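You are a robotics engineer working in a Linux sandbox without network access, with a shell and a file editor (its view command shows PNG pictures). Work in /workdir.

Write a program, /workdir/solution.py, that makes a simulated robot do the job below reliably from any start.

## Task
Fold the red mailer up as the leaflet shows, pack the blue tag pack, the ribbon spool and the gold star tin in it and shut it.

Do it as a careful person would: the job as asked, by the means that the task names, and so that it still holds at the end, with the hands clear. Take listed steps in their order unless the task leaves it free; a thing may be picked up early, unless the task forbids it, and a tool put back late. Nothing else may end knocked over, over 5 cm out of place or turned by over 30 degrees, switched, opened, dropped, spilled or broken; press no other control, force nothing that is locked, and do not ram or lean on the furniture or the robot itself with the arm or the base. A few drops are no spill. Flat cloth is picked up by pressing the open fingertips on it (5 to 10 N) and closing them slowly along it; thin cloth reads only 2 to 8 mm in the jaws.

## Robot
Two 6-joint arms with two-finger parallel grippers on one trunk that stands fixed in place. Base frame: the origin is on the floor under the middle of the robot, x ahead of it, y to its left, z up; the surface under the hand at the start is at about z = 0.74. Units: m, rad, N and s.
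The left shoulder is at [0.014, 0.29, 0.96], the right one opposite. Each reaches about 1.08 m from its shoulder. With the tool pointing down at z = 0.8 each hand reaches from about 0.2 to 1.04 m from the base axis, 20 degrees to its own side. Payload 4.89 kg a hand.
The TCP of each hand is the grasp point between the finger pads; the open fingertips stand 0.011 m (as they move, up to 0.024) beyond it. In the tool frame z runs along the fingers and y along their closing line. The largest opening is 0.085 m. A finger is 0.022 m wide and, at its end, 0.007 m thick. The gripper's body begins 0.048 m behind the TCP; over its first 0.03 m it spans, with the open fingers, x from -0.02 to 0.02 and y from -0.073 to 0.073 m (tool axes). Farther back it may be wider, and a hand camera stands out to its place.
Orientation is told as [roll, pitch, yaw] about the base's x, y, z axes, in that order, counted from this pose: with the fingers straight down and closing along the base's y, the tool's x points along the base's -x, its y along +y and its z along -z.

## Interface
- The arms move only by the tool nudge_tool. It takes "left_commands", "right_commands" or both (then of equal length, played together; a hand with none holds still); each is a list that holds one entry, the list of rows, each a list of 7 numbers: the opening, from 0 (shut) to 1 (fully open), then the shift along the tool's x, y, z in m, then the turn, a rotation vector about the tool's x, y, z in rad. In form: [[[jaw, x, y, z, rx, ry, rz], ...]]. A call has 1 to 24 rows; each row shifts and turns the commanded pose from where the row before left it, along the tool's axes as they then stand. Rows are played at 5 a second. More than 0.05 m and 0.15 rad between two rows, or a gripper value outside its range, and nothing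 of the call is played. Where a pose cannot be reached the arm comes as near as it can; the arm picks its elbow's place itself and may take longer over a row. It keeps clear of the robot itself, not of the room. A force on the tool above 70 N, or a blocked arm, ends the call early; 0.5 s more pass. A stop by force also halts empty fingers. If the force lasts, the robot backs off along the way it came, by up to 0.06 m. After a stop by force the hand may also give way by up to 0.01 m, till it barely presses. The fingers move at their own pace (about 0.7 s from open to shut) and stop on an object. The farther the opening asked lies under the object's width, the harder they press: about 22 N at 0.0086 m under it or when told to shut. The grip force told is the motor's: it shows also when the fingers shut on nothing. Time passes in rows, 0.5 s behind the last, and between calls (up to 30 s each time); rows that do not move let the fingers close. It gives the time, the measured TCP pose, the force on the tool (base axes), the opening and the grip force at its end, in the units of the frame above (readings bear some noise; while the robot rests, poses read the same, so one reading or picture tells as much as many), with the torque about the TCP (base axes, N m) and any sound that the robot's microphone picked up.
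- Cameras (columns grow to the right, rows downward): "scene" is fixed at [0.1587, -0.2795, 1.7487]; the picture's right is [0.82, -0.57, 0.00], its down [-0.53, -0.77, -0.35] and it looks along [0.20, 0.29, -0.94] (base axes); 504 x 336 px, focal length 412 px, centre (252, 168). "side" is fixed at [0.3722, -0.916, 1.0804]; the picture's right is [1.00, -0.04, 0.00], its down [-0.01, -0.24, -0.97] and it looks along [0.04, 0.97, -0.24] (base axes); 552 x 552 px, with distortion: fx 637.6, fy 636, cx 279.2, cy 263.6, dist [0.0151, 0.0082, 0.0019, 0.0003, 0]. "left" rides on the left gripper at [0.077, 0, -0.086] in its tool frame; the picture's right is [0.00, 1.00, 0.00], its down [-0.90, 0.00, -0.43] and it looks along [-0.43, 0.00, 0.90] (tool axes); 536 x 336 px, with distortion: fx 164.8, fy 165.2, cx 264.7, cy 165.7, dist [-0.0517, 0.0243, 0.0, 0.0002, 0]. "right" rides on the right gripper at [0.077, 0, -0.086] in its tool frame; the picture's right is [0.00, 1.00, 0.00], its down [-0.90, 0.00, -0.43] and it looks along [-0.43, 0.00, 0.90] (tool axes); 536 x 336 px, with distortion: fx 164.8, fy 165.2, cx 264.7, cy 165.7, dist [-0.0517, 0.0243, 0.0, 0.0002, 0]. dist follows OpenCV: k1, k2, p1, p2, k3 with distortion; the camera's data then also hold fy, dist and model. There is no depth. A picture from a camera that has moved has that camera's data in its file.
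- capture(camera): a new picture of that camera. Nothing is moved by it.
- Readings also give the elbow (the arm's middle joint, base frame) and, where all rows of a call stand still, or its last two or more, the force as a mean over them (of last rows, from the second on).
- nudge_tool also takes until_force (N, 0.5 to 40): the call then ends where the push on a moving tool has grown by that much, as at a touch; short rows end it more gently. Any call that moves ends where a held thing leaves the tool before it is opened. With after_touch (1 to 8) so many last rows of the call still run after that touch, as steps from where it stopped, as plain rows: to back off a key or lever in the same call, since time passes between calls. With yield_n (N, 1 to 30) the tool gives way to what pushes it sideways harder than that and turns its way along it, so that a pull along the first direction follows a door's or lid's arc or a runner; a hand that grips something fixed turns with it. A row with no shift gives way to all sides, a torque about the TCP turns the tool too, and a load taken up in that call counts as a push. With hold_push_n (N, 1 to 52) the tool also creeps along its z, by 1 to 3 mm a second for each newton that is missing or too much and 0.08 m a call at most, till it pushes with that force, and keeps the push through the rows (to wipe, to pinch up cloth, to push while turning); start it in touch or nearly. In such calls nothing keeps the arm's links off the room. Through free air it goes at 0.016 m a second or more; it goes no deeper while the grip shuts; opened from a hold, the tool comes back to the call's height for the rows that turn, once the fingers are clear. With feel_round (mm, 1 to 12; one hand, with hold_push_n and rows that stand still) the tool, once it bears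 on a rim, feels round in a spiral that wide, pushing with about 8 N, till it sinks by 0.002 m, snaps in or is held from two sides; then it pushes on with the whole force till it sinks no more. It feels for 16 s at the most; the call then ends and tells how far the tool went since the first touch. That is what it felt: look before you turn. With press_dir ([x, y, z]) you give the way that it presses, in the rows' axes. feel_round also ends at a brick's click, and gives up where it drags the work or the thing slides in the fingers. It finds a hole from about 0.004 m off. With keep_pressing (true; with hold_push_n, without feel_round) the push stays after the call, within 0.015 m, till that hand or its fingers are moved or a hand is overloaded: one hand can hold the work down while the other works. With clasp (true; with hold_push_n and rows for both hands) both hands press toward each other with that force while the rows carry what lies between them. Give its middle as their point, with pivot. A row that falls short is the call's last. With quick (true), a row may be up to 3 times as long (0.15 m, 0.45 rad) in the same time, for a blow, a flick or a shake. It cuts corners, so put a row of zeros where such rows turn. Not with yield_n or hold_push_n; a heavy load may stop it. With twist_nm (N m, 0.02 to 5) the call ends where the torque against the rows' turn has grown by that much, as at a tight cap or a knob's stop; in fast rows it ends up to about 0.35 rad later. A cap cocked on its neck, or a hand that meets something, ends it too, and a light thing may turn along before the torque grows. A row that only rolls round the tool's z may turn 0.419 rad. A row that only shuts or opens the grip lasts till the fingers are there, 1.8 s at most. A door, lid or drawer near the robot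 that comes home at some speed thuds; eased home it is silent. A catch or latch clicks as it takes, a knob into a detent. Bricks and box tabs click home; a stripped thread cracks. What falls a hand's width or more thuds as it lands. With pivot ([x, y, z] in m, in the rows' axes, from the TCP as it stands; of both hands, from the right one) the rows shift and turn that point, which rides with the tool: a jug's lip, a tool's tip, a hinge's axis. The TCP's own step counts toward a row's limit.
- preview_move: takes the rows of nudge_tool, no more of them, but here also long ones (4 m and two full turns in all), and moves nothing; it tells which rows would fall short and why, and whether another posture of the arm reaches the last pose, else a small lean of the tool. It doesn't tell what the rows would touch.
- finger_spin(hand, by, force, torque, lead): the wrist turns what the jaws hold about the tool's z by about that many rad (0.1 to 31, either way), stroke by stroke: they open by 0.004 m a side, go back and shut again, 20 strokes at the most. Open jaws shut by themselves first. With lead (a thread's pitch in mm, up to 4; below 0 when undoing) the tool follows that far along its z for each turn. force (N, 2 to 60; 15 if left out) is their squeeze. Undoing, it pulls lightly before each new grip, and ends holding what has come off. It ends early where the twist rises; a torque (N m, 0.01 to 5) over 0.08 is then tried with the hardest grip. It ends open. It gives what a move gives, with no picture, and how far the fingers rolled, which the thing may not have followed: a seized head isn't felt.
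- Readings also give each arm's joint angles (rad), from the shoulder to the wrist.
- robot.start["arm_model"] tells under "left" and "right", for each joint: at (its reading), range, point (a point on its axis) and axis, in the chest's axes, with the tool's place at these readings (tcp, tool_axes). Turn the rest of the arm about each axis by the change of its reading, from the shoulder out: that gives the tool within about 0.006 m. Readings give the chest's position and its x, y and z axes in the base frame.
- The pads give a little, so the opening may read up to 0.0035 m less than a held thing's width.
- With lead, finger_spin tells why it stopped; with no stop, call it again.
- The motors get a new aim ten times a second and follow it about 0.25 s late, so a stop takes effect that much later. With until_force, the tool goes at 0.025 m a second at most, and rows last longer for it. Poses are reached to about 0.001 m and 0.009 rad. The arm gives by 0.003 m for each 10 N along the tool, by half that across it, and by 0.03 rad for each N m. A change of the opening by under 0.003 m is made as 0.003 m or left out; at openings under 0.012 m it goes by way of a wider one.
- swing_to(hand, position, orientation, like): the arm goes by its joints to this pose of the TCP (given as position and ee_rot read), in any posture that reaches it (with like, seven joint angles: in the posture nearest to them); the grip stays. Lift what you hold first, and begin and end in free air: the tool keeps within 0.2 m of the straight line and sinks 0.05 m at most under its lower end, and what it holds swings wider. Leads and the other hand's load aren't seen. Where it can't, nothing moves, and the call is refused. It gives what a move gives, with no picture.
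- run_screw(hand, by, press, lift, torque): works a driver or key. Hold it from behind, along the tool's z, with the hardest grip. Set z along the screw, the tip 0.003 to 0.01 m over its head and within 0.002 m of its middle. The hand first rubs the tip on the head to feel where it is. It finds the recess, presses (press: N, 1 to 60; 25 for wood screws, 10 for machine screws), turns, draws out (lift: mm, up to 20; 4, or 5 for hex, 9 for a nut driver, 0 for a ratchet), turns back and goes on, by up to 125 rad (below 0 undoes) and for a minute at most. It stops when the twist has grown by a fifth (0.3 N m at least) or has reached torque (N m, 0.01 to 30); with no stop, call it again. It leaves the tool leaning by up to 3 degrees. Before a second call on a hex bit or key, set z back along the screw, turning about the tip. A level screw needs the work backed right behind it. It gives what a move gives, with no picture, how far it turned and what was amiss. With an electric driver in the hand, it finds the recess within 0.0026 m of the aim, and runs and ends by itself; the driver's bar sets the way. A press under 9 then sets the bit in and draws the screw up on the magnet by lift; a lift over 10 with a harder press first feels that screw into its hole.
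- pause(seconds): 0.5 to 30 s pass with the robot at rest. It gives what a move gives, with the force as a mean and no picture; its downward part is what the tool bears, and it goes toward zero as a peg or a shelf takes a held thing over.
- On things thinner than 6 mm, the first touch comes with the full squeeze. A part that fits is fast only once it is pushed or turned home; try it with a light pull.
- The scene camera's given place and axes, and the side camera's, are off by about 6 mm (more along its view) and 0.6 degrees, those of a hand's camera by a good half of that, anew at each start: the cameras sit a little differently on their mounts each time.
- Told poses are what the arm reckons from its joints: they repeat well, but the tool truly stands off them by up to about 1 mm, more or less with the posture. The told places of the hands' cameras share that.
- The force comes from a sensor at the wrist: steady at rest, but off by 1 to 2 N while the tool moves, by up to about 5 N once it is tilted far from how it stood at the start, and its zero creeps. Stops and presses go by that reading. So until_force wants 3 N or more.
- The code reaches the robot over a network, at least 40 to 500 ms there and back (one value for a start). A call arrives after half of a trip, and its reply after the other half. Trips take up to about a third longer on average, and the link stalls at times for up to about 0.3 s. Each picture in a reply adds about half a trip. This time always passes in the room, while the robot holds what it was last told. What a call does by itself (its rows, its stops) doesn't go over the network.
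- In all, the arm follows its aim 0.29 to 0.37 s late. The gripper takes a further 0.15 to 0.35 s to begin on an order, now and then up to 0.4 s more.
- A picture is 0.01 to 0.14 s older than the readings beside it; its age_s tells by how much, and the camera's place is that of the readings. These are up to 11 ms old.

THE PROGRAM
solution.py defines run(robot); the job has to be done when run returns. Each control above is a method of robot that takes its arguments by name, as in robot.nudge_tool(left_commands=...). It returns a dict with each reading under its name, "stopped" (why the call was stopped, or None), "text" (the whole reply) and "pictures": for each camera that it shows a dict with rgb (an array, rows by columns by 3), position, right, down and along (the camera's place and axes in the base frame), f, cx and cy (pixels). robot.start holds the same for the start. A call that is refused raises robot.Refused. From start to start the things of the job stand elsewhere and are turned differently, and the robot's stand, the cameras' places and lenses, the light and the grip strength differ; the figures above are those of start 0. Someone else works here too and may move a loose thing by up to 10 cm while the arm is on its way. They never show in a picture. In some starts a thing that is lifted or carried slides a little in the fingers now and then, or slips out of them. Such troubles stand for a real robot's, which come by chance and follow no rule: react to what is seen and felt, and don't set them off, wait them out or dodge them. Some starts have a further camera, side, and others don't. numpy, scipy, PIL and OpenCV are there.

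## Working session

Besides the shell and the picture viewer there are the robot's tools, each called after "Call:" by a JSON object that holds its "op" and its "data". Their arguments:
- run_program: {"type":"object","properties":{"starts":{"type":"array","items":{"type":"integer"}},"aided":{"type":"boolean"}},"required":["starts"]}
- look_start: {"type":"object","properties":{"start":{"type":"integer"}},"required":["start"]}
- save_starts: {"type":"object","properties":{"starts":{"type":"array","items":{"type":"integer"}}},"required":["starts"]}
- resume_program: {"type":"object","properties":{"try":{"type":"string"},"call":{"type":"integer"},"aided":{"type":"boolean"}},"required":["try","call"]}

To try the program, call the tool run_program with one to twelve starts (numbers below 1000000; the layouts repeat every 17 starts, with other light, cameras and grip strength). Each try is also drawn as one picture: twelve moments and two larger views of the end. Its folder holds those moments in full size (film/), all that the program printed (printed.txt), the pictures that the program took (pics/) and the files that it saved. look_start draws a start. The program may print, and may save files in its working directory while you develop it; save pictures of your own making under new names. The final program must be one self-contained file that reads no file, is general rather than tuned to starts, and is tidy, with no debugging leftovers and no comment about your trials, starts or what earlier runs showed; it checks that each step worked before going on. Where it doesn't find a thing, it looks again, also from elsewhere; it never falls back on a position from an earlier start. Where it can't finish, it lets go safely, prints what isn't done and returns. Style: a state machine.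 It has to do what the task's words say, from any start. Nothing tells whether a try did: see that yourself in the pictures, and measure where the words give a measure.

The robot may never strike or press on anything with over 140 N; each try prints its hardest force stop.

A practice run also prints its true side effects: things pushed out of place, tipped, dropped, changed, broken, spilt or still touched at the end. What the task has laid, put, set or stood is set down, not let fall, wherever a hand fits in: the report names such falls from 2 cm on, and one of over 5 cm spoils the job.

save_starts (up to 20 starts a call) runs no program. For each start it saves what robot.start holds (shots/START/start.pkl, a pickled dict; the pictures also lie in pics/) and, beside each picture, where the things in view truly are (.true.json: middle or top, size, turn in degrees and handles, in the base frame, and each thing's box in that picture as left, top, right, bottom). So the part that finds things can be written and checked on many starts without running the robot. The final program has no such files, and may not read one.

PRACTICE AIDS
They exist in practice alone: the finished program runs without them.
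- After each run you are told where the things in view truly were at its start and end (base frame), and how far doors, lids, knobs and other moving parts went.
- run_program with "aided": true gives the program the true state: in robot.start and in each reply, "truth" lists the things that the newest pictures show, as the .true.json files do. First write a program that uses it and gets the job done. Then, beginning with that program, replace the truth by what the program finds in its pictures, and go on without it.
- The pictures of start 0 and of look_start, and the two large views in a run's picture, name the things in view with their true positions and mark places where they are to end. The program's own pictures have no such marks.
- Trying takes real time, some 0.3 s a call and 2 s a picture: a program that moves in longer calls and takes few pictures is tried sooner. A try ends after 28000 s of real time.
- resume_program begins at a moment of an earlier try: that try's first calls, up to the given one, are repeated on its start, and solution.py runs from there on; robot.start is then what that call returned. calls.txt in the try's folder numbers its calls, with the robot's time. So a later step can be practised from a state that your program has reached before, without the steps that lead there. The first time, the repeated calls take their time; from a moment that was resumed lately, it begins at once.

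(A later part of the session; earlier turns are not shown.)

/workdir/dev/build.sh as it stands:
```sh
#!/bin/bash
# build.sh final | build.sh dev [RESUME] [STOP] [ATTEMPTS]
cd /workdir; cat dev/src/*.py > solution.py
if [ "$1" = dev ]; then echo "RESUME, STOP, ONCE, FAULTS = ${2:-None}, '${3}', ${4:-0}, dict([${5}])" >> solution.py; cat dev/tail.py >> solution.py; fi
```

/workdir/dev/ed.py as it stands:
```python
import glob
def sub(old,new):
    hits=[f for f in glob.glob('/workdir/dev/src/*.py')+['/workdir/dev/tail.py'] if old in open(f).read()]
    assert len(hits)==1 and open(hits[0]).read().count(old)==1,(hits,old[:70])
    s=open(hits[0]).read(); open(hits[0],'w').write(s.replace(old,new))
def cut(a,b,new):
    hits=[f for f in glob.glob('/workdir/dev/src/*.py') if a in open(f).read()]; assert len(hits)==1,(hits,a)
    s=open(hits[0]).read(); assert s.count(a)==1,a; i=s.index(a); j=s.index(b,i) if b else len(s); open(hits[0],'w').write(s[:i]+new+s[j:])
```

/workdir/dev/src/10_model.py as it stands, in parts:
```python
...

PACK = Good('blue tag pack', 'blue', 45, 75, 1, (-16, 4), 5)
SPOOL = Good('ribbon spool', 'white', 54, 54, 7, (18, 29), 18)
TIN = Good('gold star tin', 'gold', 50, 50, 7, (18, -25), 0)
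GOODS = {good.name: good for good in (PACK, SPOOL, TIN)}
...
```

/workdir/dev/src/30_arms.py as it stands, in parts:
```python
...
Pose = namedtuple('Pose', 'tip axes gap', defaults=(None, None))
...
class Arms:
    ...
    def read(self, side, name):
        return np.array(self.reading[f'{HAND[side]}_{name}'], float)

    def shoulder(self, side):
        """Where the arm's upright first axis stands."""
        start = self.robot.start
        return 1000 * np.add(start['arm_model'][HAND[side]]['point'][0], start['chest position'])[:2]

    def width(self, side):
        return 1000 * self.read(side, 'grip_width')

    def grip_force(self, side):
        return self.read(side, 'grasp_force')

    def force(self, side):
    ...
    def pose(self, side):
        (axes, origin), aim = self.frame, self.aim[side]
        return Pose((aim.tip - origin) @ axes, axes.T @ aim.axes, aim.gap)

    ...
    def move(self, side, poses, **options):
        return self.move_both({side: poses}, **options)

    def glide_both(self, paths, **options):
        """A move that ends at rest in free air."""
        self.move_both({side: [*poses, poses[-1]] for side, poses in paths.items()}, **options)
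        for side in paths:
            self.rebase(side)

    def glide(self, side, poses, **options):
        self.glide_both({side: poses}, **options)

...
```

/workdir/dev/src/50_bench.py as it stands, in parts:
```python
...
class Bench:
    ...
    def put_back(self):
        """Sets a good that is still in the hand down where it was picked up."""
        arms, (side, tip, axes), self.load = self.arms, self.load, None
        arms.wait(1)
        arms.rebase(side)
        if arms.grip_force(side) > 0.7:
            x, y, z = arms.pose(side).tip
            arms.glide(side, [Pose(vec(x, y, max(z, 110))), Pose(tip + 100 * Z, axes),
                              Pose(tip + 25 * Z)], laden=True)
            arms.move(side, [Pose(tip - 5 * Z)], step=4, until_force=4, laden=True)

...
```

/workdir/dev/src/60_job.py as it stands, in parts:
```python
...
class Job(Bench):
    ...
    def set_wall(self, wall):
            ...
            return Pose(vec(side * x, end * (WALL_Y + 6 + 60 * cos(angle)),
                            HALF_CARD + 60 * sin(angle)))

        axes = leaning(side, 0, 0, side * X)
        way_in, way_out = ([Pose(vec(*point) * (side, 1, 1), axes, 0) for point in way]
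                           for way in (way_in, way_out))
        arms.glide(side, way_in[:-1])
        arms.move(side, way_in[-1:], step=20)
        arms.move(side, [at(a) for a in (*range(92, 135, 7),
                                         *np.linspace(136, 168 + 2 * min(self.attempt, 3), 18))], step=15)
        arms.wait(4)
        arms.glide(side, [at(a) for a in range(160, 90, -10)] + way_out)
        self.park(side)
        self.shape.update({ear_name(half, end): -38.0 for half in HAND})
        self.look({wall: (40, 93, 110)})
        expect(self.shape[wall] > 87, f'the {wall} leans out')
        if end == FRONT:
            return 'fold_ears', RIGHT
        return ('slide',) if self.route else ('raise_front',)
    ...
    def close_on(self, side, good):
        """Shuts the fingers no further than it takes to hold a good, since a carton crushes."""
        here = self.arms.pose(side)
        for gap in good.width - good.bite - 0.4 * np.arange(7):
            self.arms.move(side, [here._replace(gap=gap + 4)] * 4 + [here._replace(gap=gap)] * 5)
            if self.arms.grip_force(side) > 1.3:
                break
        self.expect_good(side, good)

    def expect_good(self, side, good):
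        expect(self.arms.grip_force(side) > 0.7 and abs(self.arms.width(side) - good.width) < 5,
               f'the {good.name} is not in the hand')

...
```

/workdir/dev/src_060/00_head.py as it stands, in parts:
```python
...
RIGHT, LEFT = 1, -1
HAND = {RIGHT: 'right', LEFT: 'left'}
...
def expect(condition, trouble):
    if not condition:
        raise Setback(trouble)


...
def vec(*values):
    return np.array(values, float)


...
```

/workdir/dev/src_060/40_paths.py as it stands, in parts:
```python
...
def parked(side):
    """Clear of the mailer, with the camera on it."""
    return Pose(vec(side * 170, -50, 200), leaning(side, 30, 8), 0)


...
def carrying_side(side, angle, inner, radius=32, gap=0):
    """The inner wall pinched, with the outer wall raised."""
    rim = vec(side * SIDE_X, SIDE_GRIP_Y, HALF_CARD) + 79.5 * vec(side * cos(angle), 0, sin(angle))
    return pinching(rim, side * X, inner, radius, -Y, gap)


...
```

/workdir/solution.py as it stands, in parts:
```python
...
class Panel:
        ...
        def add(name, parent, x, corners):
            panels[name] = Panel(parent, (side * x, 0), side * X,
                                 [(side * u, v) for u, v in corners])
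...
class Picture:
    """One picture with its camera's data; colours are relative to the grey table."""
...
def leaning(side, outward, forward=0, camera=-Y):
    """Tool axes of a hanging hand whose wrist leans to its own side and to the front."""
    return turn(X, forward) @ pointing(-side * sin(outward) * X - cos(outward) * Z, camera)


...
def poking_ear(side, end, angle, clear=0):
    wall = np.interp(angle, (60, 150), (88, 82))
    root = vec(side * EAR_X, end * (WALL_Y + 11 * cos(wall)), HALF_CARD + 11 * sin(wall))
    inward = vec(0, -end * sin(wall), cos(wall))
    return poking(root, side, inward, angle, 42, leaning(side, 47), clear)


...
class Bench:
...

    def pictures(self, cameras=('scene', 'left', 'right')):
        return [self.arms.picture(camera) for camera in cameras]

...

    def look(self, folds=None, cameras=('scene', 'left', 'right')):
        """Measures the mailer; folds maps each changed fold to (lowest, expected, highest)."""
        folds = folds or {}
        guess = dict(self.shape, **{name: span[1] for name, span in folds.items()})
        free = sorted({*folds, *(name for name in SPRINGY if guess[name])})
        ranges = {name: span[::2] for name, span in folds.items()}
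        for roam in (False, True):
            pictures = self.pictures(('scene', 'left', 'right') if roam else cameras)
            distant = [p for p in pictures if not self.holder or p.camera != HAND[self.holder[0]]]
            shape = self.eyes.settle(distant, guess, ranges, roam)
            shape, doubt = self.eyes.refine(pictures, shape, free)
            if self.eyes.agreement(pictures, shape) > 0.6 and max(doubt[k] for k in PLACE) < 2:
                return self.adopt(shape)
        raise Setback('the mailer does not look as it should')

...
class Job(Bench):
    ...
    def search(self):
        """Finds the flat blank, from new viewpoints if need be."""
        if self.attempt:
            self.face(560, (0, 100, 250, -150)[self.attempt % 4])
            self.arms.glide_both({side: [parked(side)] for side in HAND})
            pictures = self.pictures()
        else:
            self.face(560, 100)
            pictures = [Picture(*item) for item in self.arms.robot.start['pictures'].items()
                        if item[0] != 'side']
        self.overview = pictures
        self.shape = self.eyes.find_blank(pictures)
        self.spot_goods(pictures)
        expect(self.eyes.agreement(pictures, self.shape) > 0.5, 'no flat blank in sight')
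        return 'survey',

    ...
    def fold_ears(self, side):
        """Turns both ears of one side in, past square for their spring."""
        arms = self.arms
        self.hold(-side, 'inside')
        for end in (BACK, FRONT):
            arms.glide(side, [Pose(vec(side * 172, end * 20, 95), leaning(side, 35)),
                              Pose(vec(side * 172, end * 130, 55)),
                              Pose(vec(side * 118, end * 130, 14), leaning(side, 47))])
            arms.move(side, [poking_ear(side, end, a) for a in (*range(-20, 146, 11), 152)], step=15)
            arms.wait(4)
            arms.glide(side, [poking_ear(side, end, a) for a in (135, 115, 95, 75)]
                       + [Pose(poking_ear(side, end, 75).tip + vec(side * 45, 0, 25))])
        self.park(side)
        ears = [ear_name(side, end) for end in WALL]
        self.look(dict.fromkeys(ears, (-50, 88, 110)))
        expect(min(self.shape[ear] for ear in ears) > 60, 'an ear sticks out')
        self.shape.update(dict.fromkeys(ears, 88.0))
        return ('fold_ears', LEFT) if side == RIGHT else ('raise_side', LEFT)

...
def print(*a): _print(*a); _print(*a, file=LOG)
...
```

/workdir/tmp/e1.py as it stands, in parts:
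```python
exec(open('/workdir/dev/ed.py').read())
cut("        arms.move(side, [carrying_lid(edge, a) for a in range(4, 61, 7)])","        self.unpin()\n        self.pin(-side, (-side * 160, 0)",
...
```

```bash
cd /workdir && python3 - <<'E'
exec(open('/workdir/dev/ed.py').read())
sub("45, 75, 1, (-16, 4), 5)","45, 75, 1.2, (-16, 4), 5)")
sub("54, 54, 7, (18, 29), 18)","54, 54, 5, (18, 29), 18)")
sub("50, 50, 7, (18, -25), 0)","50, 50, 5, (18, -25), 0)")
sub("0.4 * np.arange(7)","0.4 * np.arange(6)")
sub("grip_force(side) > 1.3:","grip_force(side) > 1.7:")
sub("        if arms.grip_force(side) > 0.7:\n","        if arms.holds(side):\n")
sub("""        expect(self.arms.grip_force(side) > 0.7 and abs(self.arms.width(side) - good.width) < 5,
""","""        expect(self.arms.holds(side) and abs(self.arms.width(side) - good.width) < 5,
""")
sub('''    def grip_force(self, side):
        return self.read(side, 'grasp_force')
''','''    def holds(self, side, force=0.5):
        """Whether the fingers, unless shut, press on something."""
        return self.read(side, 'grasp_force') > force
''')
sub("self.arms.grip_force(side) > 1.7:","self.arms.holds(side, 1.7):")
E
cat dev/src/20_picture.py dev/src/21_eyes.py dev/src/40_paths.py
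```

```text
# -------------------------------------------------------------------------------- seeing

OWN_FINGERS = (0.11, 0.15, 0.36, 1.6), (0.03, 0.27, 0.3, 1.05)


class Picture:
    """One picture with its camera's data; colours are relative to the grey table."""

    def __init__(self, camera, data):
        self.camera = camera
        self.eye = 1000 * vec(*data['position']) - TABLE
        self.axes = np.array([data['right'], data['down'], data['along']], float)
        self.focal = vec(data['f'], data.get('fy', data['f']))
        self.centre = vec(data['cx'], data['cy'])
        self.dist = data.get('dist', [0] * 5)
        rgb = cv2.GaussianBlur(np.asarray(data['rgb'], np.float32), (0, 0), 0.7)
        top = rgb.max(axis=2)
        down, right = np.indices(top.shape) - self.centre[::-1, None, None]
        fingers = down / self.focal[1] > np.interp(np.abs(right) / self.focal[0], *OWN_FINGERS)
        fingers &= camera in HAND.values()
        plain = (top > 50) & (top < 250) & (rgb.min(axis=2) > 0.62 * top) & ~fingers
        self.tone = rgb / (np.median(rgb[plain], axis=0) if plain.any() else 128)
        r, g, b = np.moveaxis(self.tone, 2, 0)
        self.red = (r > 1.75 * np.maximum(g, b)) & (r - g > 0.13)
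        self.dark = ((self.tone.max(axis=2) < 0.4) | fingers) & ~self.red
        self.card = np.where(self.red, 1, np.where(self.dark, 0, -1)).astype(np.float32)
        self.light = (g + b) / 2
        grey = np.clip((0.11 - (r - b) / (r + b + 0.2)) / 0.04, -1, ~self.dark)
        self.table = np.where(self.red, 1, grey)
        self.colour = {'blue': (b - r) / (b + r + 0.1), 'gold': (g - b) / (g + b + 0.1),
                       'white': 0.6 * np.log(self.tone.min(axis=2) + 0.1)}

    def project(self, points, mount):
        """Pixels of points; mount holds the camera's shift and twist on its holder."""
        seen = (points - self.eye) @ self.axes.T - mount[:3]
        seen = seen - np.cross(np.radians(mount[3:6]), seen)
        x, y = np.moveaxis(seen[..., :2] / np.maximum(seen[..., 2:], 15), -1, 0)
        k1, k2, p1, p2, k3 = self.dist
        r2 = np.minimum(x * x + y * y, 6)
        scale = 1 + r2 * (k1 + r2 * (k2 + r2 * k3))
        bent = np.stack([x * scale + 2 * p1 * x * y + p2 * (r2 + 2 * x * x),
                         y * scale + 2 * p2 * x * y + p1 * (r2 + 2 * y * y)], axis=-1)
        return np.clip(bent * self.focal + self.centre, -3000, 3000)

    def paint(self, polygons):
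        mask = np.zeros(self.red.shape, np.uint8)
        for pixels in polygons:
            cv2.fillPoly(mask, [np.round(pixels * 8).astype(np.int32)], 1, shift=3)
        return mask


def sample(image, pixels, outside=0.0):
    return ndimage.map_coordinates(image.astype(np.float32, copy=False),
                                   [pixels[..., 1], pixels[..., 0]], order=1, cval=outside)


def total(evidence, mask):
    return cv2.mean(evidence, mask)[0] * cv2.countNonZero(mask)


def climb(score, guess, steps, rounds=4):
    """Pattern search: the values named in steps that give the highest score."""
    best, top = dict(guess), score(guess)
    for scale in 0.5 ** np.arange(rounds):
        for _ in range(12):
            before = top
            for name, step in steps.items():
                for sign in (1, -1):
                    trial = dict(best, **{name: best[name] + sign * scale * step})
                    value = score(trial)
                    if value > top:
                        best, top = trial, value
                        break
            if top == before:
                break
    return best, top


class Eyes:
    """Fits the mailer's outline to pictures and learns how the cameras sit on their mounts."""

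    LOOSE = vec(5, 5, 10, 0.5, 0.5, 0.5, 0.3)
    TIGHT = vec(0.4, 0.4, 0.4, 0.06, 0.06, 0.06, 0.1)

    def __init__(self):
        self.mounts = {camera: np.zeros(7) for camera in ('scene', 'side', 'left', 'right')}

    def project(self, picture, points):
        return picture.project(points, self.mounts[picture.camera])

    def silhouette(self, picture, poses):
        borders = [PANELS[name].border @ axes.T + origin for name, (axes, origin) in poses.items()]
        pixels = self.project(picture, np.concatenate(borders))
        return picture.paint(np.split(pixels, np.cumsum([len(b) for b in borders])[:-1]))

    def overlap(self, pictures, shape):
        poses = unfold(shape)
        return sum(total(p.card, self.silhouette(p, poses)) for p in pictures)

    def agreement(self, pictures, shape):
        """How well the card's red ends at the shape's outline, from -1 to 1."""
        poses, votes = unfold(shape), []
        for picture in pictures:
            mask = self.silhouette(picture, poses).astype(np.float32)
            votes += [((cv2.blur(mask, (7, 7)) - cv2.blur(mask, (23, 23))) * picture.card).ravel()]
        votes = np.concatenate(votes)
        return votes.sum() / max(np.abs(votes).sum(), 100)

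    def plan_view(self, picture, image, low, high, cell, height=0.0):
        """An image resampled onto a level plane; rows run along x, columns along y."""
        xs, ys = (np.arange(a, b, cell) for a, b in zip(low, high))
        grid = np.stack(np.broadcast_arrays(xs[:, None], ys[None], height), axis=-1)
        return sample(image, self.project(picture, grid))

    def find_blank(self, pictures):
        """Searches the whole table for the flat blank."""
        low, high, cell, reach = vec(-200, -1000), vec(1500, 1000), 8.0, 44
        view = sum(self.plan_view(p, p.card, low, high, cell, 3.0) for p in pictures)
        best, top = None, -np.inf
        for yaw in range(-180, 180, 4):
            stencil = np.zeros((2 * reach + 1,) * 2, np.float32)
            for panel in PANELS.values():
                cells = (panel.border @ turn(Z, yaw).T)[:, 1::-1] / cell + reach
                cv2.fillPoly(stencil, [np.round(cells).astype(np.int32)], 1)
            _, value, _, (column, row) = cv2.minMaxLoc(cv2.filter2D(view, -1, stencil))
            if value > top:
                best, top = flat_blank(low[0] + row * cell, low[1] + column * cell, yaw), value
        return self.settle(pictures, best, {})

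    def settle(self, pictures, shape, folds, roam=False):
        """Rough fit by area; folds maps each uncertain fold to its possible range."""
        def score(trial):
            return self.overlap(pictures, trial)

        if roam:
            shifts = range(-120, 121, 30)
            shape = max((dict(shape, x=shape['x'] + dx, y=shape['y'] + dy, yaw=shape['yaw'] + da)
                         for dx in shifts for dy in shifts for da in (-30, 0, 30)), key=score)
        for _ in range(2):
            for name, (low, high) in folds.items():
                expected = shape[name]
                shape = max((dict(shape, **{name: a}) for a in [expected, *range(low, high + 1, 6)]),
                            key=lambda trial: score(trial) - 0.5 * abs(trial[name] - expected))
            shape = climb(score, shape, {'x': 12, 'y': 12, 'yaw': 4})[0]
        return shape

    def edges(self, picture, shape, reach):
        """Pairs points of the shape's silhouette with the card's edges in a picture."""
        poses = unfold(shape)
        names, local, inward = [], [], []
        for index, (name, (axes, origin)) in enumerate(poses.items()):
            panel = PANELS[name]
            sight = (picture.eye - origin) @ axes - panel.points
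            out = np.cross(panel.directions, Z)
            face = np.where(sight[:, 2] * (sight * out).sum(axis=1) < 0, 1, -1)
            point = panel.points + np.outer(face, HALF_CARD * Z)
            names.append(np.full(len(point), index))
            local.append(np.stack([point, point + panel.directions], axis=1))
            inward.append(panel.points - out)
        names, local, inward = map(np.concatenate, (names, local, inward))
        at, ahead, inside = (self.project(picture, place_points(poses, names, points))
                             for points in (local[:, 0], local[:, 1], inward))
        normal = unit((ahead - at)[:, ::-1] * (1, -1) + 1e-9)
        normal *= np.sign(((at - inside) * normal).sum(axis=1, keepdims=True))
        covered = self.silhouette(picture, poses)
        keep = np.max([sample(covered, at + d * normal, 1) for d in (2, 3.5)], axis=0) < 0.3
        names, local, at, normal = names[keep], local[keep, 0], at[keep], normal[keep]

        offsets = np.arange(-reach, reach + 0.1, 0.5)

        def along(image, shift):
            return sample(image, at[:, None] + (offsets + shift)[:, None] * normal[:, None])

        slope = along(picture.light, 0.6) - along(picture.light, -0.6)
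        valid = ((np.maximum(along(picture.card, -2), along(picture.card, -4)) > 0.5)
                 & (along(picture.card, 2) < -0.5))
        peak = np.argmax(slope * valid, axis=1).clip(1, len(offsets) - 2)
        rows = np.arange(len(peak))
        a, b, c = (slope[rows, peak + k] for k in (-1, 0, 1))
        found = valid[rows, peak] & (b > 0.06) & (b >= a) & (b > c)
        offset = offsets[peak] + 0.25 * (c - a) / np.maximum(2 * b - a - c, 1e-6)
        target = (at * normal).sum(axis=1) + offset
        return names[found], local[found], normal[found], target[found]

    def refine(self, pictures, shape, folds, learn=False):
        """Fine fit by edges; returns the shape and how uncertain its free values are."""
        free = [*PLACE, *folds]
        cameras = sorted({p.camera for p in pictures})
        play = self.LOOSE if learn else self.TIGHT
        prior = np.concatenate([[shape[name] for name in free]]
                               + [self.mounts[c] * (not learn) for c in cameras])
        spread = np.concatenate([[30, 30, 10], [15] * len(folds)] + [play] * len(cameras))
        state = np.concatenate([prior[:len(free)]] + [self.mounts[c] for c in cameras])
        kept = dict(self.mounts)

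        def unpack(values):
            self.mounts.update(zip(cameras, values[len(free):].reshape(-1, 7)))
            return dict(shape, **dict(zip(free, values)))

        def misses(values, pairs):
            poses = unfold(unpack(values))
            return np.concatenate([
                (self.project(p, place_points(poses, names, local)) * normal).sum(axis=1)
                + self.mounts[p.camera][6] - target
                for p, (names, local, normal, target) in zip(pictures, pairs)])

        for reach, slack in ((9, 4), (6, 2), (4, 1), (3, 0.6), (3, 0.5)):
            pairs = [self.edges(p, unpack(state), reach) for p in pictures]
            base = misses(state, pairs)
            slopes = np.stack([(misses(state + step, pairs) - base) / 0.01
                               for step in 0.01 * np.eye(len(state))], axis=1)
            change = np.zeros(len(state))
            for _ in range(5):
                weight = 1 / (1 + ((base + slopes @ change) / slack) ** 2) / 0.7 ** 2
                stiffness = slopes.T @ (weight[:, None] * slopes) + np.diag(spread ** -2.0)
                change = -np.linalg.solve(
                    stiffness, slopes.T @ (weight * base) + (state - prior) / spread ** 2)
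            state = state + change
        shape = unpack(state)
        if not learn:
            self.mounts = kept
        return shape, dict(zip(free, np.sqrt(np.diag(np.linalg.inv(stiffness)))))

    def find_good(self, pictures, good, low=(100, -800), high=(1100, 800)):
        """The spot that stands out most in the good's colour, and by how much."""
        cell = 2.5
        dx, dy = cell * np.mgrid[-24:25, -24:25]
        radius, bearing = np.hypot(dx, dy), np.degrees(np.arctan2(dy, dx)) % 360
        rim = good.width / 2 if good.round else np.hypot(good.width, good.length) / 2

        def ring(image, inner, outer, sectors):
            band = (radius >= inner) & (radius < outer)
            masks = [band & (bearing * sectors // 360 == k) for k in range(sectors)]
            return np.array([cv2.filter2D(image, -1, mask / mask.sum()) for mask in masks])

        best, top = None, -np.inf
        for picture in pictures:
            view = self.plan_view(picture, picture.colour[good.colour], low, high, cell, 22.0)
            if good is SPOOL:
                face = np.minimum(ring(view, 7, 12, 8), ring(view, 12, 24, 8) + 0.05).min(axis=0)
                step = ring(view, rim - 7, rim - 2, 8) - ring(view, rim + 2, rim + 7, 8)
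                score = np.minimum(face - ring(view, 0, 3, 1)[0],
                                   2 * np.sort(step, axis=0)[1] + 0.03)
            else:
                no_glare = cv2.morphologyEx(view, cv2.MORPH_CLOSE,
                                            cv2.getStructuringElement(cv2.MORPH_ELLIPSE, (13, 13)))
                body = ring(no_glare, 0, (good.width + good.length) / 4, 4)
                around = ring(no_glare, rim + 6, rim + 14, 8)
                score = (body.min(axis=0) + body.mean(axis=0)) / 2 - around.max(axis=0)
            seen = self.plan_view(picture, np.ones(picture.red.shape), low, high, cell, 22.0)
            score *= ndimage.minimum_filter(seen, int(2 * rim / cell))
            score *= 0.5 if picture.camera == 'scene' else 1
            _, value, _, (column, row) = cv2.minMaxLoc(score)
            if value > top:
                best, top = vec(low[0] + row * cell, low[1] + column * cell, BOARD), value
        return best, top

    def fit_good(self, picture, good, near, level):
        """Fits the edges of a good that lies at a known level; gives its foot and heading."""
        def score(trial):
            axes = turn(Z, trial['yaw'])
            foot = good.points @ axes.T + vec(trial['x'], trial['y'], level)
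            normals = good.normals @ axes.T
            facing = (normals * (picture.eye - foot)).sum(axis=1, keepdims=True) > 0
            points = np.concatenate([foot + THICKNESS * Z, foot + THICKNESS * Z * ~facing])
            at = self.project(picture, points)
            across = unit(self.project(picture, points + np.tile(normals, (2, 1))) - at)
            step = [sample(picture.tone[..., k], at + across, np.nan)
                    - sample(picture.tone[..., k], at - across, np.nan) for k in range(3)]
            return np.mean(np.nan_to_num(np.linalg.norm(step, axis=0)) ** 0.5)

        steps = {'x': 3, 'y': 3} if good.round else {'x': 3, 'y': 3, 'yaw': 4}
        guesses = sorted((dict(x=near[0] + dx, y=near[1] + dy, yaw=yaw)
                          for dx in range(-12, 13, 4) for dy in range(-12, 13, 4)
                          for yaw in ([0] if good.round else range(0, 180, 10))), key=score)
        best, _ = max((climb(score, guess, steps) for guess in guesses[-3:]), key=lambda f: f[1])
        return vec(best['x'], best['y'], level), best['yaw']

    def find_table(self, pictures):
        """The table's axes and its front right corner."""
        low, high, cell = vec(-500, -1000), vec(1500, 1000), 10.0
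        view = sum(self.plan_view(p, p.table, low, high, cell) for p in pictures)
        dx, dy = cell * np.mgrid[-125:126, -125:126]
        best, top = None, -np.inf
        for yaw in range(-60, 61, 2):
            back, left = dx * cos(yaw) + dy * sin(yaw), dy * cos(yaw) - dx * sin(yaw)
            inward = np.minimum(back, left) / 25
            stencil = inward * np.exp(-inward ** 2) * (back < TABLE_DEPTH) * (left < TABLE_WIDTH)
            _, value, _, (column, row) = cv2.minMaxLoc(
                cv2.filter2D(view, -1, stencil, borderType=cv2.BORDER_CONSTANT))
            if value > top:
                best, top = (turn(Z, yaw)[:2, :2], low + cell * vec(row, column)), value
        return best

    def find_route(self, pictures, shape, table, goods, shoulder):
        """Where to slide the blank: first away from the goods, then to a work place that is
        on the table, clear of things and clear of the furniture at the table's sides."""
        low, high, cell = vec(-200, -1000), vec(1500, 1000), 10.0
        axes, corner = table
        grid = np.moveaxis(np.mgrid[low[0]:high[0]:cell, low[1]:high[1]:cell], 0, -1)
        back, left = np.moveaxis((grid - corner) @ axes, -1, 0)
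        leaflet, things = np.zeros((2, *back.shape), bool)
        for p in pictures:
            blank = cv2.dilate(self.silhouette(p, unfold(shape)), np.ones((15, 15), np.uint8))
            leaflet |= self.plan_view(p, p.red & (blank == 0), low, high, cell) > 0.9
        for foot in goods:
            things[tuple(np.round((foot[:2] - low) / cell).astype(int))] = True

        here = vec(*(shape[name] for name in PLACE))
        away = sum(unit(here[:2] - foot[:2]) for foot in goods) + vec(0, 1e-6)
        aside = here + vec(*25 * unit(away), 0)
        places = np.array([(x, y, yaw) for x in range(460, 781, 10) for y in range(-100, 341, 10)
                           for yaw in range(-120, -59, 5)], float)
        cost = (((places - (620, 140, -90)) / (70, 150, 12)) ** 2).sum(axis=1)
        cost += (((places - here)[:, :2] / 250) ** 2).sum(axis=1)
        rests = [(0, -160), (60, -160), (150, -100), (265, -30), (265, 30)]
        sweep = [(0, 150), (150, 150), (260, 90), (390, 0)]
        flat = [(90, -134), (147, -125), (246, -58), (246, 0), (246, 58)]
        needs = [(back < 0, rests, 20, 1), ((left < 0) | (left > TABLE_WIDTH), [(555, 0)], 35, 1),
                 (np.linalg.norm(grid - shoulder, axis=-1) > REACH, [(15, 215)], 35, 1),
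                 (ndimage.binary_opening(leaflet), sweep, 70, 1), (things, flat, 105, 1),
                 *((things, flat, 78, share) for share in (0.2, 0.4, 0.6, 0.8))]
        for obstacles, points, margin, share in needs:
            if obstacles.any():
                room = cell * ndimage.distance_transform_edt(~obstacles)
                px, py, yaw = (aside + share * (places - aside)).T
                for x, y in points + [(-x, y) for x, y in points]:
                    at = vec(px + cos(yaw) * x - sin(yaw) * y, py + sin(yaw) * x + cos(yaw) * y).T
                    free = sample(room, ((at - low) / cell)[:, ::-1])
                    cost += (np.maximum(margin - free, 0) / 8) ** 2
        return [aside, places[np.argmin(cost)]]


def place_points(poses, indices, points):
    """Blank points of the panels with these indices, moved to where the panels are."""
    axes, origins = (np.array(column)[indices] for column in zip(*poses.values()))
    return np.einsum('nij,nj->ni', axes, points) + origins


# --------------------------------------------------------------------------------- paths

SIDE_GRIP_Y = -18.0


def parked(side):
    """Clear of the mailer, with the camera on it."""
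    return Pose(vec(side * 170, -50, 200), leaning(side, 30, 8), 0)


class Edge:
    """A flat panel's free edge, worked with the inner face of the outer finger."""

    TILT = 10

    def __init__(self, hinge, outward, length, camera, lean=0):
        self.hinge, self.outward, self.length = vec(*hinge, HALF_CARD), outward, length
        upright = pointing(-sin(self.TILT) * outward - cos(self.TILT) * Z, camera)
        self.axes = turn(outward, lean) @ upright
        self.across = turn(outward, lean) @ (cos(self.TILT) * outward - sin(self.TILT) * Z)

    def point(self, angle, radius, under=0.0):
        along = cos(angle) * self.outward + sin(angle) * Z
        normal = sin(angle) * self.outward - cos(angle) * Z
        return self.hinge + radius * along + under * normal

    def finger(self, point, gap):
        return Pose(point - self.across * gap / 2, self.axes, gap)


def pinching(hinge, outward, angle, radius, camera, gap=0):
    """Fingers over the end of a panel that stands at an angle to the table."""
    along = cos(angle) * outward + sin(angle) * Z
    return Pose(hinge + radius * along, pointing(-along, camera), gap)


def carrying_lid(edge, angle):
    """The flap pinched, with the back wall and the lid raised in one line."""
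    ridge = vec(edge.hinge[0], WALL_Y, HALF_CARD) + 193.6 * vec(0, cos(angle), sin(angle))
    pose = pinching(ridge, Y, 90 - edge.TILT + 0.35 * angle, 44, X)
    return pose._replace(axes=turn(X, 0.35 * angle) @ edge.axes)


def carrying_side(side, angle, inner, radius=32, gap=0):
    """The inner wall pinched, with the outer wall raised."""
    rim = vec(side * SIDE_X, SIDE_GRIP_Y, HALF_CARD) + 79.5 * vec(side * cos(angle), 0, sin(angle))
    return pinching(rim, side * X, inner, radius, -Y, gap)


def poking(root, side, inward, angle, radius, axes, clear=0):
    """Shut fingers on the outer face of a tab that swings about an upright hinge."""
    normal = side * sin(angle) * X - cos(angle) * inward
    reach = HALF_CARD + 11 * abs(normal[1]) + 3 * abs(normal[0]) + clear
    along = side * cos(angle) * X + sin(angle) * inward
    return Pose(root + radius * along + reach * normal, axes, 0)


def poking_ear(side, end, angle, clear=0):
    wall = np.interp(angle, (60, 150), (88, 82))
    root = vec(side * EAR_X, end * (WALL_Y + 11 * cos(wall)), HALF_CARD + 11 * sin(wall))
    inward = vec(0, -end * sin(wall), cos(wall))
    return poking(root, side, inward, angle, 42, leaning(side, 47), clear)


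def poking_wing(side, angle, clear=0):
    radius = np.interp(angle, (0, 60, 150), (50, 48, 44))
    root = vec(side * WING_X, WALL_Y, 125)
    axes = leaning(side, 54, np.interp(angle, (60, 150), (0, 13)))
    return poking(root, side, -Y, angle, radius, axes, clear)


def straddling_side(side, outer, inner, forward=0):
    """One fingertip at each of two points (x, z) of the section through a side wall."""
    (x, z), (dx, dz) = (vec(*outer) + inner) / 2, vec(*outer) - inner
    dz /= cos(forward)
    return Pose(vec(side * x, 0.8 * forward, z + 11 * sin(forward)),
                leaning(side, np.degrees(np.arctan2(-dz, dx)), forward), np.hypot(dx, dz))


def rolling(side, angle, radius, height, forward=25):
    """One finger backs the outer wall; the other turns the inner wall down from upright."""
    rim = np.interp(angle, (0, 130, 180), (0, 14, 60))
    contact = (vec(SIDE_X - 7.3 * sin(rim), 74.4 + 7.3 * cos(rim))
               + radius * vec(-sin(angle), cos(angle)) + HALF_CARD * vec(cos(angle), sin(angle)))
    return straddling_side(side, (96, height), contact, forward)


def on_lid(lid, along, inward):
    """A point (y, z) given along the lid from its hinge and inward from its plane."""
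    return LID_HINGE[1:] + along * vec(-sin(lid), cos(lid)) - inward * vec(cos(lid), sin(lid))


def on_flap(lid, flap, radius, off=HALF_CARD):
    return on_lid(lid, LID + radius * cos(flap) + off * sin(flap),
                  radius * sin(flap) - off * cos(flap))


def straddling_lid(side, back, front, outward=20):
    """One fingertip at each of two points (y, z) of the section through the lid."""
    span = back - front
    tilt = np.degrees(np.arctan2(span[1], span[0]))
    tip = vec(side * 10, *(back + front) / 2) + 11 * sin(outward) * turn(X, tilt)[:, 2]
    return Pose(tip, leaning(side, outward, tilt, side * X), np.hypot(*span))


def bending_flap(side, lid, flap):
    front = on_flap(lid, flap, np.interp(flap, (50, 107), (54, 42)),
                    HALF_CARD + 7 * max(0, cos(flap)))
    return straddling_lid(side, front + 54 * vec(cos(lid), sin(lid)), front)


def lowering_lid(side, lid, flap, behind, radius):
    """One finger lowers the lid, the other keeps the flap turned in."""
    return straddling_lid(side, on_lid(lid, LID - behind, -HALF_CARD), on_flap(lid, flap, radius))


def pressing_lid(side, lid, behind, span):
    back = on_lid(lid, LID - behind, -HALF_CARD)
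    return straddling_lid(side, back, back - span)
```

```bash
cd /workdir && python3 - <<'E'
exec(open('/workdir/dev/ed.py').read())
sub("def poking_ear(side, end, angle, clear=0):","def poking_ear(side, end, angle):")
sub("leaning(side, 47), clear)","leaning(side, 47))")
sub("for camera in ('scene', 'side', 'left', 'right')}","for camera in CAMERAS}")
sub("OWN_FINGERS = ","CAMERAS = ('scene', 'left', 'right')\nOWN_FINGERS = ")
sub("def pictures(self, cameras=('scene', 'left', 'right')):","def pictures(self, cameras=CAMERAS):")
sub("def look(self, folds=None, cameras=('scene', 'left', 'right')):","def look(self, folds=None, cameras=CAMERAS):")
sub("self.pictures(('scene', 'left', 'right') if roam else cameras)","self.pictures(CAMERAS if roam else cameras)")
sub("""            pictures = [Picture(*item) for item in self.arms.robot.start['pictures'].items()
                        if item[0] != 'side']
""","""            pictures = [Picture(c, self.arms.robot.start['pictures'][c]) for c in CAMERAS]
""")
E
dev/build.sh final; python3 -m pyflakes solution.py 2>&1 | head; awk 'length>100{print FILENAME": "FNR": "length": "$0}' dev/src/*.py; python3 - <<'E'
import ast,re
src=open('/workdir/solution.py').read()
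t=ast.parse(src)
names=[n.name for n in ast.walk(t) if isinstance(n,(ast.FunctionDef,ast.ClassDef))]
names+=[x.id for n in t.body if isinstance(n,ast.Assign) for tt in n.targets for x in ast.walk(tt) if isinstance(x,ast.Name)]
print([n for n in names if len(re.findall(r'\b'+n+r'\b',src))<2])
for f in ast.walk(t):
    if isinstance(f,ast.FunctionDef):
        used={x.id for x in ast.walk(f) if isinstance(x,ast.Name) and isinstance(x.ctx,ast.Load)}
        un=[a.arg for a in f.args.args if a.arg not in used and a.arg!='self']
        st={x.id for x in ast.walk(f) if isinstance(x,ast.Name) and isinstance(x.ctx,ast.Store)}-used-{'_'}
        if un or st: print(f.name,un,st)
at={}
for x in ast.walk(t):
    if isinstance(x,ast.Attribute): at.setdefault(x.attr,set()).add(type(x.ctx).__name__)
print([k for k,v in at.items() if v=={'Store'}])
E
```

```text
python3.13: No module named pyflakes
dev/src/21_eyes.py: 64: 101:                 shape = max((dict(shape, **{name: a}) for a in [expected, *range(low, high + 1, 6)]),
dev/src/30_arms.py: 63: 101:         return 1000 * np.add(start['arm_model'][HAND[side]]['point'][0], start['chest position'])[:2]
dev/src/60_job.py: 72: 101:         for view in (lambda side: Pose(vec(side * 160, -30, 230), leaning(side, 28, 0, side * X), 0),
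dev/src/60_job.py: 196: 106:                                          *np.linspace(136, 168 + 2 * min(self.attempt, 3), 18))], step=15)
dev/src/60_job.py: 235: 101:             arms.move(side, [poking_ear(side, end, a) for a in (*range(-20, 146, 11), 152)], step=15)
dev/src/60_job.py: 258: 102:             arms.move(side, [carrying_side(side, a, 80 + a / 8) for a in (*range(16, 87, 7), 86, 86)])
dev/src/60_job.py: 439: 102:         self.arms.glide(side, [Pose(self.arms.pose(side).tip + 100 * Z), Pose(tip, leaning(side, 0))])
[]
[]
```

```bash
cd /workdir && python3 - <<'E'
exec(open('/workdir/dev/ed.py').read())
sub("""                shape = max((dict(shape, **{name: a}) for a in [expected, *range(low, high + 1, 6)]),
""","""                angles = [expected, *range(low, high + 1, 6)]
                shape = max((dict(shape, **{name: angle}) for angle in angles),
""")
sub("""        start = self.robot.start
        return 1000 * np.add(start['arm_model'][HAND[side]]['point'][0], start['chest position'])[:2]
""","""        in_chest = self.robot.start['arm_model'][HAND[side]]['point'][0]
        return 1000 * np.add(in_chest, self.robot.start['chest position'])[:2]
""")
sub("""        for view in (lambda side: Pose(vec(side * 160, -30, 230), leaning(side, 28, 0, side * X), 0),
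                     lambda side: Pose(vec(side * 170, -40, 150), leaning(side, 10), 0),
                     parked):
            self.arms.glide_both({side: [view(side)] for side in HAND})
""","""        for left, right in zip(surveying(LEFT), surveying(RIGHT)):
            self.arms.glide_both({RIGHT: [right], LEFT: [left]})
""")
sub('''class Edge:
''','''def surveying(side):
    """Unlike views of the blank, ending with the parked one."""
    return (Pose(vec(side * 160, -30, 230), leaning(side, 28, 0, side * X), 0),
            Pose(vec(side * 170, -40, 150), leaning(side, 10), 0), parked(side))


class Edge:
''')
sub("""        arms.move(side, [at(a) for a in (*range(92, 135, 7),
                                         *np.linspace(136, 168 + 2 * min(self.attempt, 3), 18))], step=15)
""","""        overbend = np.linspace(136, 168 + 2 * min(self.attempt, 3), 18)
        arms.move(side, [at(a) for a in (*range(92, 135, 7), *overbend)], step=15)
""")
sub("""            arms.move(side, [poking_ear(side, end, a) for a in (*range(-20, 146, 11), 152)], step=15)
""","""            arms.move(side, [poking_ear(side, end, a) for a in (*range(-20, 146, 11), 152)],
                      step=15)
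""")
sub("""            arms.move(side, [carrying_side(side, a, 80 + a / 8) for a in (*range(16, 87, 7), 86, 86)])
""","""            arms.move(side, [carrying_side(side, a, 80 + a / 8)
                             for a in (*range(16, 87, 7), 86, 86)])
""")
sub("""        self.arms.glide(side, [Pose(self.arms.pose(side).tip + 100 * Z), Pose(tip, leaning(side, 0))])
""","""        self.arms.glide(side, [Pose(self.arms.pose(side).tip + 100 * Z),
                               Pose(tip, leaning(side, 0))])
""")
E
dev/build.sh dev None '' 0 ''; awk 'length>100{print FILENAME": "FNR": "length": "$0}' dev/src/*.py; cat dev/smoke.py | head -30; cat dev/sum.py
```

```text
# runs solution.py against the mock with frozen start pictures and checks switched off: catches plain Python errors
import sys,runpy; sys.path.insert(0,'/workdir/dev')
from mock import *
class Mk(Mock):
    def capture(s,camera): return {'stopped':None,'text':'','truth':s.truth,'pictures':{camera:s.start['pictures'][camera]}}
    def preview_move(s,**kw): return {'text':''}
os.makedirs('/tmp/mock',exist_ok=True); os.chdir('/tmp/mock')
src=open('/workdir/solution.py').read().replace("    if not condition:\n","    if False:\n").replace("raise Setback('the mailer does not look as it should')","self.adopt(guess)").replace("return self.adopt(shape)","return self.adopt(guess)")
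src=src.replace('if score > 0.1 and abs(x) < SIDE_X and abs(y) < WALL_Y:\n','x,y=(-47 if self.attempt else -16),4\n        if True:\n')
open('s.py','w').write(src); runpy.run_path('s.py')['run'](Mk(8))
# sum.py RUN : one line per start with the key true values after each state, plus anomalies
import sys,glob,re
KEY={'raise_lid':['B','tk'],'set_wall':['F','B'],'raise_front':['F','B'],'fold_ears':['sbe','sfe','F','B'],'raise_side':['so','si'],'square_walls':['F','B'],
 'roll_side':['st','si'],'pack':['g'],'make_room':['pack'],'fold_wing':['sw'],'bend_flap':['tk'],'shut_lid':['lid'],'inspect':['lid','tk','F','B','Lw','Rw','pack','spool','tin']}
for run in sys.argv[1:]:
  for f in sorted(glob.glob(f'/workdir/runs/{run}*/log.txt')):
    T={};out=[];st=None;notes=[];fmax=(0,'');t=0;amin=1;emax=0
    def close():
        if st:
            s='R' if st[1:]==(1,) else 'L'
            ks=[(st[1].split()[-1] if k=='g' else s+k[1:] if k[0]=='s' and k!='spool' else k) for k in KEY.get(st[0],[])]
            if ks: out.append(' '.join(f'{k}={T.get(k,0)}' for k in ks))
    for l in open(f):
        l=l.rstrip()
        m=re.match(r'=== (\(.*\)) after call (\d+)',l)
        if m: close(); st=eval(m[1]); call=m[2]; continue
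        if '>>' in l:
            c=l.split('>>')[1]; T.update(re.findall(r'(\w+)=(-?\d+)',c)); T.update(re.findall(r'(\w+)(\([^)]*\))',c))
        m=re.search(r' t(\d+) ',l)
        if m: t=m[1]
        for a in re.findall(r'F\(([^)]*)\)',l):
            v=sum(float(x)**2 for x in a.split(','))**.5
            if v>fmax[0]: fmax=(round(v),l.split()[1])
        if 'saw' in l:
            amin=min(amin,float(l.split()[-1])); emax=max([emax]+[abs(float(e)) for e in re.findall(r' [xy]=-?\d+\(([^)]*)\)',l)])
        if 'setback' in l or 'Not done' in l or 'could not' in l: notes.append(f'{st}@{call}: {l.strip()[:200]}')
        elif re.search(r'heard: (?!click)|out of reach',l) or re.search(r'find \w+ score (0.0|0.1[0-2]|-)',l) and st[0] in('pack','make_room'): notes.append(l.strip()[:160])
    close()
    print(f.split('/')[-2],f't={t} Fmax={fmax} agree>={amin} poserr<={emax}\n   ',' | '.join(out))
    for n in notes[:int(__import__('os').environ.get('N',8))]: print('    !',n)
```

Call:
{"op": "run_program", "data": {"starts": [300,301,302,303,304,306,307,308,309]}}

```text
start 300: the program ran to its end; ended at 672 s after 353 calls; force stops 0; side effects: none; picture: runs/062_start300/film.png
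truly, at the start (base frame, m): red mailer middle [0.406, 0.103, 0.741], turned -85.0 degrees; blue tag pack middle [0.548, -0.285, 0.756], turned -87.0 degrees; red mailer inside top [0.41, 0.104, 0.743], turned -85.0 degrees; ribbon spool middle [0.368, -0.293, 0.756], turned -87.0 degrees; gold star tin middle [0.458, -0.289, 0.756], turned -87.0 degrees; red mailer back wall middle [0.504, 0.111, 0.741], turned to -0.0 degrees (shut 90.0, open 0.0); red mailer lid middle [0.6, 0.119, 0.741], turned to -0.0 degrees (shut 90.0, open 0.0); red mailer right lid wing middle [0.609, 0.01, 0.741], turned to 0.0 degrees (shut 90.0, open 0.0); red mailer right back ear middle [0.512, -0.006, 0.741], turned to 0.0 degrees (shut 90.0, open 0.0); red mailer left lid wing middle [0.591, 0.228, 0.741], turned to 0.0 degrees (shut 90.0, open 0.0); red mailer left back ear middle [0.493, 0.228, 0.741], turned to 0.0 degrees (shut 90.0, open 0.0); red mailer tuck flap middle [0.693, 0.127, 0.741], turned to -0.0 degrees (shut 90.0, open 0.0); red mailer right outer wall middle [0.417, -0.026, 0.741], turned to 0.0 degrees (shut 90.0, open 0.0); red mailer left outer wall middle [0.396, 0.233, 0.741], turned to 0.0 degrees (shut 90.0, open 0.0); red mailer right wall top middle [0.42, -0.066, 0.741], turned to 0.0 degrees (shut 90.0, open 0.0); red mailer left wall top middle [0.393, 0.273, 0.741], turned to 0.0 degrees (shut 90.0, open 0.0)
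truly, at the end (base frame, m): red mailer middle [0.609, 0.084, 0.741], turned -89.0 degrees; blue tag pack middle [0.614, 0.125, 0.751], turned 3.0 degrees; red mailer inside top [0.613, 0.084, 0.743], turned -89.0 degrees; ribbon spool middle [0.637, 0.065, 0.751], turned -62.0 degrees; gold star tin middle [0.582, 0.065, 0.751], turned -88.0 degrees; red mailer left wall top middle [0.609, 0.174, 0.814], turned to 92.6 degrees (shut 90.0, open 0.0); red mailer right wall top middle [0.61, -0.007, 0.814], turned to 92.4 degrees (shut 90.0, open 0.0); red mailer left front ear middle [0.574, 0.173, 0.777], turned to 89.5 degrees (shut 90.0, open 0.0); red mailer right front ear middle [0.576, -0.007, 0.777], turned to 89.6 degrees (shut 90.0, open 0.0); red mailer left outer wall middle [0.609, 0.177, 0.778], turned to 89.6 degrees (shut 90.0, open 0.0); red mailer right outer wall middle [0.61, -0.01, 0.778], turned to 89.6 degrees (shut 90.0, open 0.0); red mailer left lid wing middle [0.61, 0.163, 0.785], turned to 95.3 degrees (shut 90.0, open 0.0); red mailer right lid wing middle [0.611, 0.004, 0.785], turned to 95.1 degrees (shut 90.0, open 0.0); red mailer left inner wall middle [0.609, 0.17, 0.778], turned to 86.8 degrees (shut 90.0, open 0.0); red mailer right inner wall middle [0.61, -0.003, 0.778], turned to 87.0 degrees (shut 90.0, open 0.0); red mailer left back ear middle [0.642, 0.174, 0.776], turned to 89.6 degrees (shut 90.0, open 0.0)
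truly, parts that move: red mailer back wall turns from 90 (shut) to 0 (open) degrees: -0 at the start, -0 to 161.3 on the way, 91 at the end; red mailer lid turns from 90 (shut) to 0 (open) degrees: -0 at the start, -3.2 to 91.2 on the way, 91.2 at the end; red mailer right lid wing turns from 90 (shut) to 0 (open) degrees: 0 at the start, 0 to 163.9 on the way, 95.1 at the end; red mailer right back ear turns from 90 (shut) to 0 (open) degrees: 0 at the start, -74.3 to 151.7 on the way, 89.6 at the end; red mailer left lid wing turns from 90 (shut) to 0 (open) degrees: 0 at the start, 0 to 163.9 on the way, 95.3 at the end; red mailer left back ear turns from 90 (shut) to 0 (open) degrees: 0 at the start, -74.3 to 153 on the way, 89.6 at the end; red mailer tuck flap turns from 90 (shut) to 0 (open) degrees: -0 at the start, -6 to 112 on the way, 88.5 at the end; red mailer right outer wall turns from 90 (shut) to 0 (open) degrees: 0 at the start, -0.1 to 90.4 on the way, 89.6 at the end
search
survey
raise lid
set wall back wall
raise front
set wall front wall
fold ears right
fold ears left
raise side left
roll side left
raise side right
roll side right
pack blue tag pack
make room
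make room
pack ribbon spool
pack gold star tin
fold wing left
fold wing right
bend flap
shut lid
inspect
The mailer is folded, packed and shut.

start 301: the program ran to its end; ended at 657 s after 348 calls; force stops 0; side effects: ribbon spool was dropped, not set down; ribbon spool was let fall 9 cm into its place; picture: runs/062_start301/film.png
truly, at the start (base frame, m): red mailer middle [0.319, 0.172, 0.741], turned -79.0 degrees; blue tag pack middle [0.492, -0.225, 0.756], turned -92.0 degrees; red mailer inside top [0.322, 0.173, 0.743], turned -79.0 degrees; ribbon spool middle [0.312, -0.219, 0.756], turned -92.0 degrees; gold star tin middle [0.402, -0.222, 0.756], turned -92.0 degrees; red mailer tuck flap middle [0.6, 0.228, 0.741], turned to -0.0 degrees (shut 90.0, open 0.0); red mailer lid middle [0.509, 0.21, 0.741], turned to 0.0 degrees (shut 90.0, open 0.0); red mailer left lid wing middle [0.488, 0.318, 0.741], turned to 0.0 degrees (shut 90.0, open 0.0); red mailer right lid wing middle [0.531, 0.103, 0.741], turned to 0.0 degrees (shut 90.0, open 0.0); mailer leaflet middle [0.853, 0.051, 0.873], turned -88.0 degrees; red mailer back wall middle [0.415, 0.191, 0.741], turned to -0.0 degrees (shut 90.0, open 0.0); goods board middle [0.402, -0.222, 0.744], turned -92.0 degrees; red mailer left back ear middle [0.39, 0.307, 0.741], turned to 0.0 degrees (shut 90.0, open 0.0); red mailer right back ear middle [0.436, 0.076, 0.741], turned to 0.0 degrees (shut 90.0, open 0.0); red mailer left outer wall middle [0.293, 0.3, 0.741], turned to 0.0 degrees (shut 90.0, open 0.0); red mailer right outer wall middle [0.344, 0.045, 0.741], turned to 0.0 degrees (shut 90.0, open 0.0)
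truly, at the end (base frame, m): red mailer middle [0.579, 0.134, 0.741], turned -93.0 degrees; blue tag pack middle [0.587, 0.174, 0.751], turned -3.0 degrees; red mailer inside top [0.583, 0.133, 0.743], turned -93.0 degrees; ribbon spool middle [0.567, 0.109, 0.751], turned -71.0 degrees; gold star tin middle [0.567, 0.114, 0.767], turned -92.0 degrees; red mailer left wall top middle [0.585, 0.224, 0.814], turned to 92.9 degrees (shut 90.0, open 0.0); red mailer right wall top middle [0.574, 0.044, 0.814], turned to 92.8 degrees (shut 90.0, open 0.0); red mailer left front ear middle [0.551, 0.226, 0.777], turned to 89.6 degrees (shut 90.0, open 0.0); red mailer right front ear middle [0.54, 0.046, 0.777], turned to 89.5 degrees (shut 90.0, open 0.0); red mailer left outer wall middle [0.585, 0.227, 0.778], turned to 89.6 degrees (shut 90.0, open 0.0); red mailer right outer wall middle [0.574, 0.04, 0.778], turned to 89.6 degrees (shut 90.0, open 0.0); red mailer left lid wing middle [0.585, 0.213, 0.785], turned to 94.4 degrees (shut 90.0, open 0.0); red mailer right lid wing middle [0.576, 0.055, 0.785], turned to 95.8 degrees (shut 90.0, open 0.0); red mailer left inner wall middle [0.585, 0.22, 0.778], turned to 86.5 degrees (shut 90.0, open 0.0); red mailer right inner wall middle [0.574, 0.047, 0.778], turned to 86.6 degrees (shut 90.0, open 0.0); red mailer left back ear middle [0.618, 0.222, 0.776], turned to 89.6 degrees (shut 90.0, open 0.0)
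truly, parts that move: red mailer tuck flap turns from 90 (shut) to 0 (open) degrees: -0 at the start, -6.3 to 108.4 on the way, 88.5 at the end; red mailer lid turns from 90 (shut) to 0 (open) degrees: 0 at the start, -3.7 to 91.2 on the way, 91.2 at the end; red mailer left lid wing turns from 90 (shut) to 0 (open) degrees: 0 at the start, 0 to 165.1 on the way, 94.4 at the end; red mailer right lid wing turns from 90 (shut) to 0 (open) degrees: 0 at the start, 0 to 164.6 on the way, 95.8 at the end; red mailer back wall turns from 90 (shut) to 0 (open) degrees: -0 at the start, -0 to 161.4 on the way, 91 at the end; red mailer left back ear turns from 90 (shut) to 0 (open) degrees: 0 at the start, -74.6 to 152.3 on the way, 89.6 at the end; red mailer right back ear turns from 90 (shut) to 0 (open) degrees: 0 at the start, -74.6 to 152.6 on the way, 89.6 at the end; red mailer left outer wall turns from 90 (shut) to 0 (open) degrees: 0 at the start, 0 to 90.4 on the way, 89.6 at the end
search
survey
raise lid
set wall back wall
raise front
set wall front wall
fold ears right
fold ears left
raise side left
roll side left
raise side right
roll side right
pack blue tag pack
make room
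make room
pack ribbon spool
  setback: stopped in row 14 (right hand): the held thing left the tool; the commanded pose is now the measured one
pack ribbon spool
pack gold star tin
fold wing left
fold wing right
bend flap
shut lid
inspect
The mailer is folded, packed and shut.

start 302: the program ran to its end; ended at 786 s after 369 calls; force stops 0; side effects: none; picture: runs/062_start302/film.png
truly, at the start (base frame, m): red mailer middle [0.453, 0.184, 0.741], turned -89.0 degrees; blue tag pack middle [0.457, -0.286, 0.756], turned 179.0 degrees; red mailer inside top [0.457, 0.184, 0.743], turned -89.0 degrees; ribbon spool middle [0.458, -0.106, 0.757], turned 179.0 degrees; gold star tin middle [0.458, -0.196, 0.756], turned 179.0 degrees; goods board middle [0.458, -0.196, 0.744], turned 179.0 degrees; red mailer left back ear middle [0.548, 0.303, 0.741], turned to 0.0 degrees (shut 90.0, open 0.0); red mailer left lid wing middle [0.646, 0.296, 0.741], turned to 0.0 degrees (shut 90.0, open 0.0); red mailer back wall middle [0.551, 0.185, 0.741], turned to -0.0 degrees (shut 90.0, open 0.0); red mailer lid middle [0.647, 0.186, 0.741], turned to 0.0 degrees (shut 90.0, open 0.0); red mailer left outer wall middle [0.451, 0.314, 0.741], turned to 0.0 degrees (shut 90.0, open 0.0); red mailer right inner wall middle [0.455, -0.025, 0.741], turned to -0.0 degrees (shut 90.0, open 0.0); red mailer left wall top middle [0.451, 0.354, 0.741], turned to 0.0 degrees (shut 90.0, open 0.0); red mailer tuck flap middle [0.74, 0.187, 0.741], turned to 0.0 degrees (shut 90.0, open 0.0); red mailer left inner wall middle [0.451, 0.393, 0.741], turned to 0.0 degrees (shut 90.0, open 0.0); red mailer right lid wing middle [0.649, 0.077, 0.741], turned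 to 0.0 degrees (shut 90.0, open 0.0)
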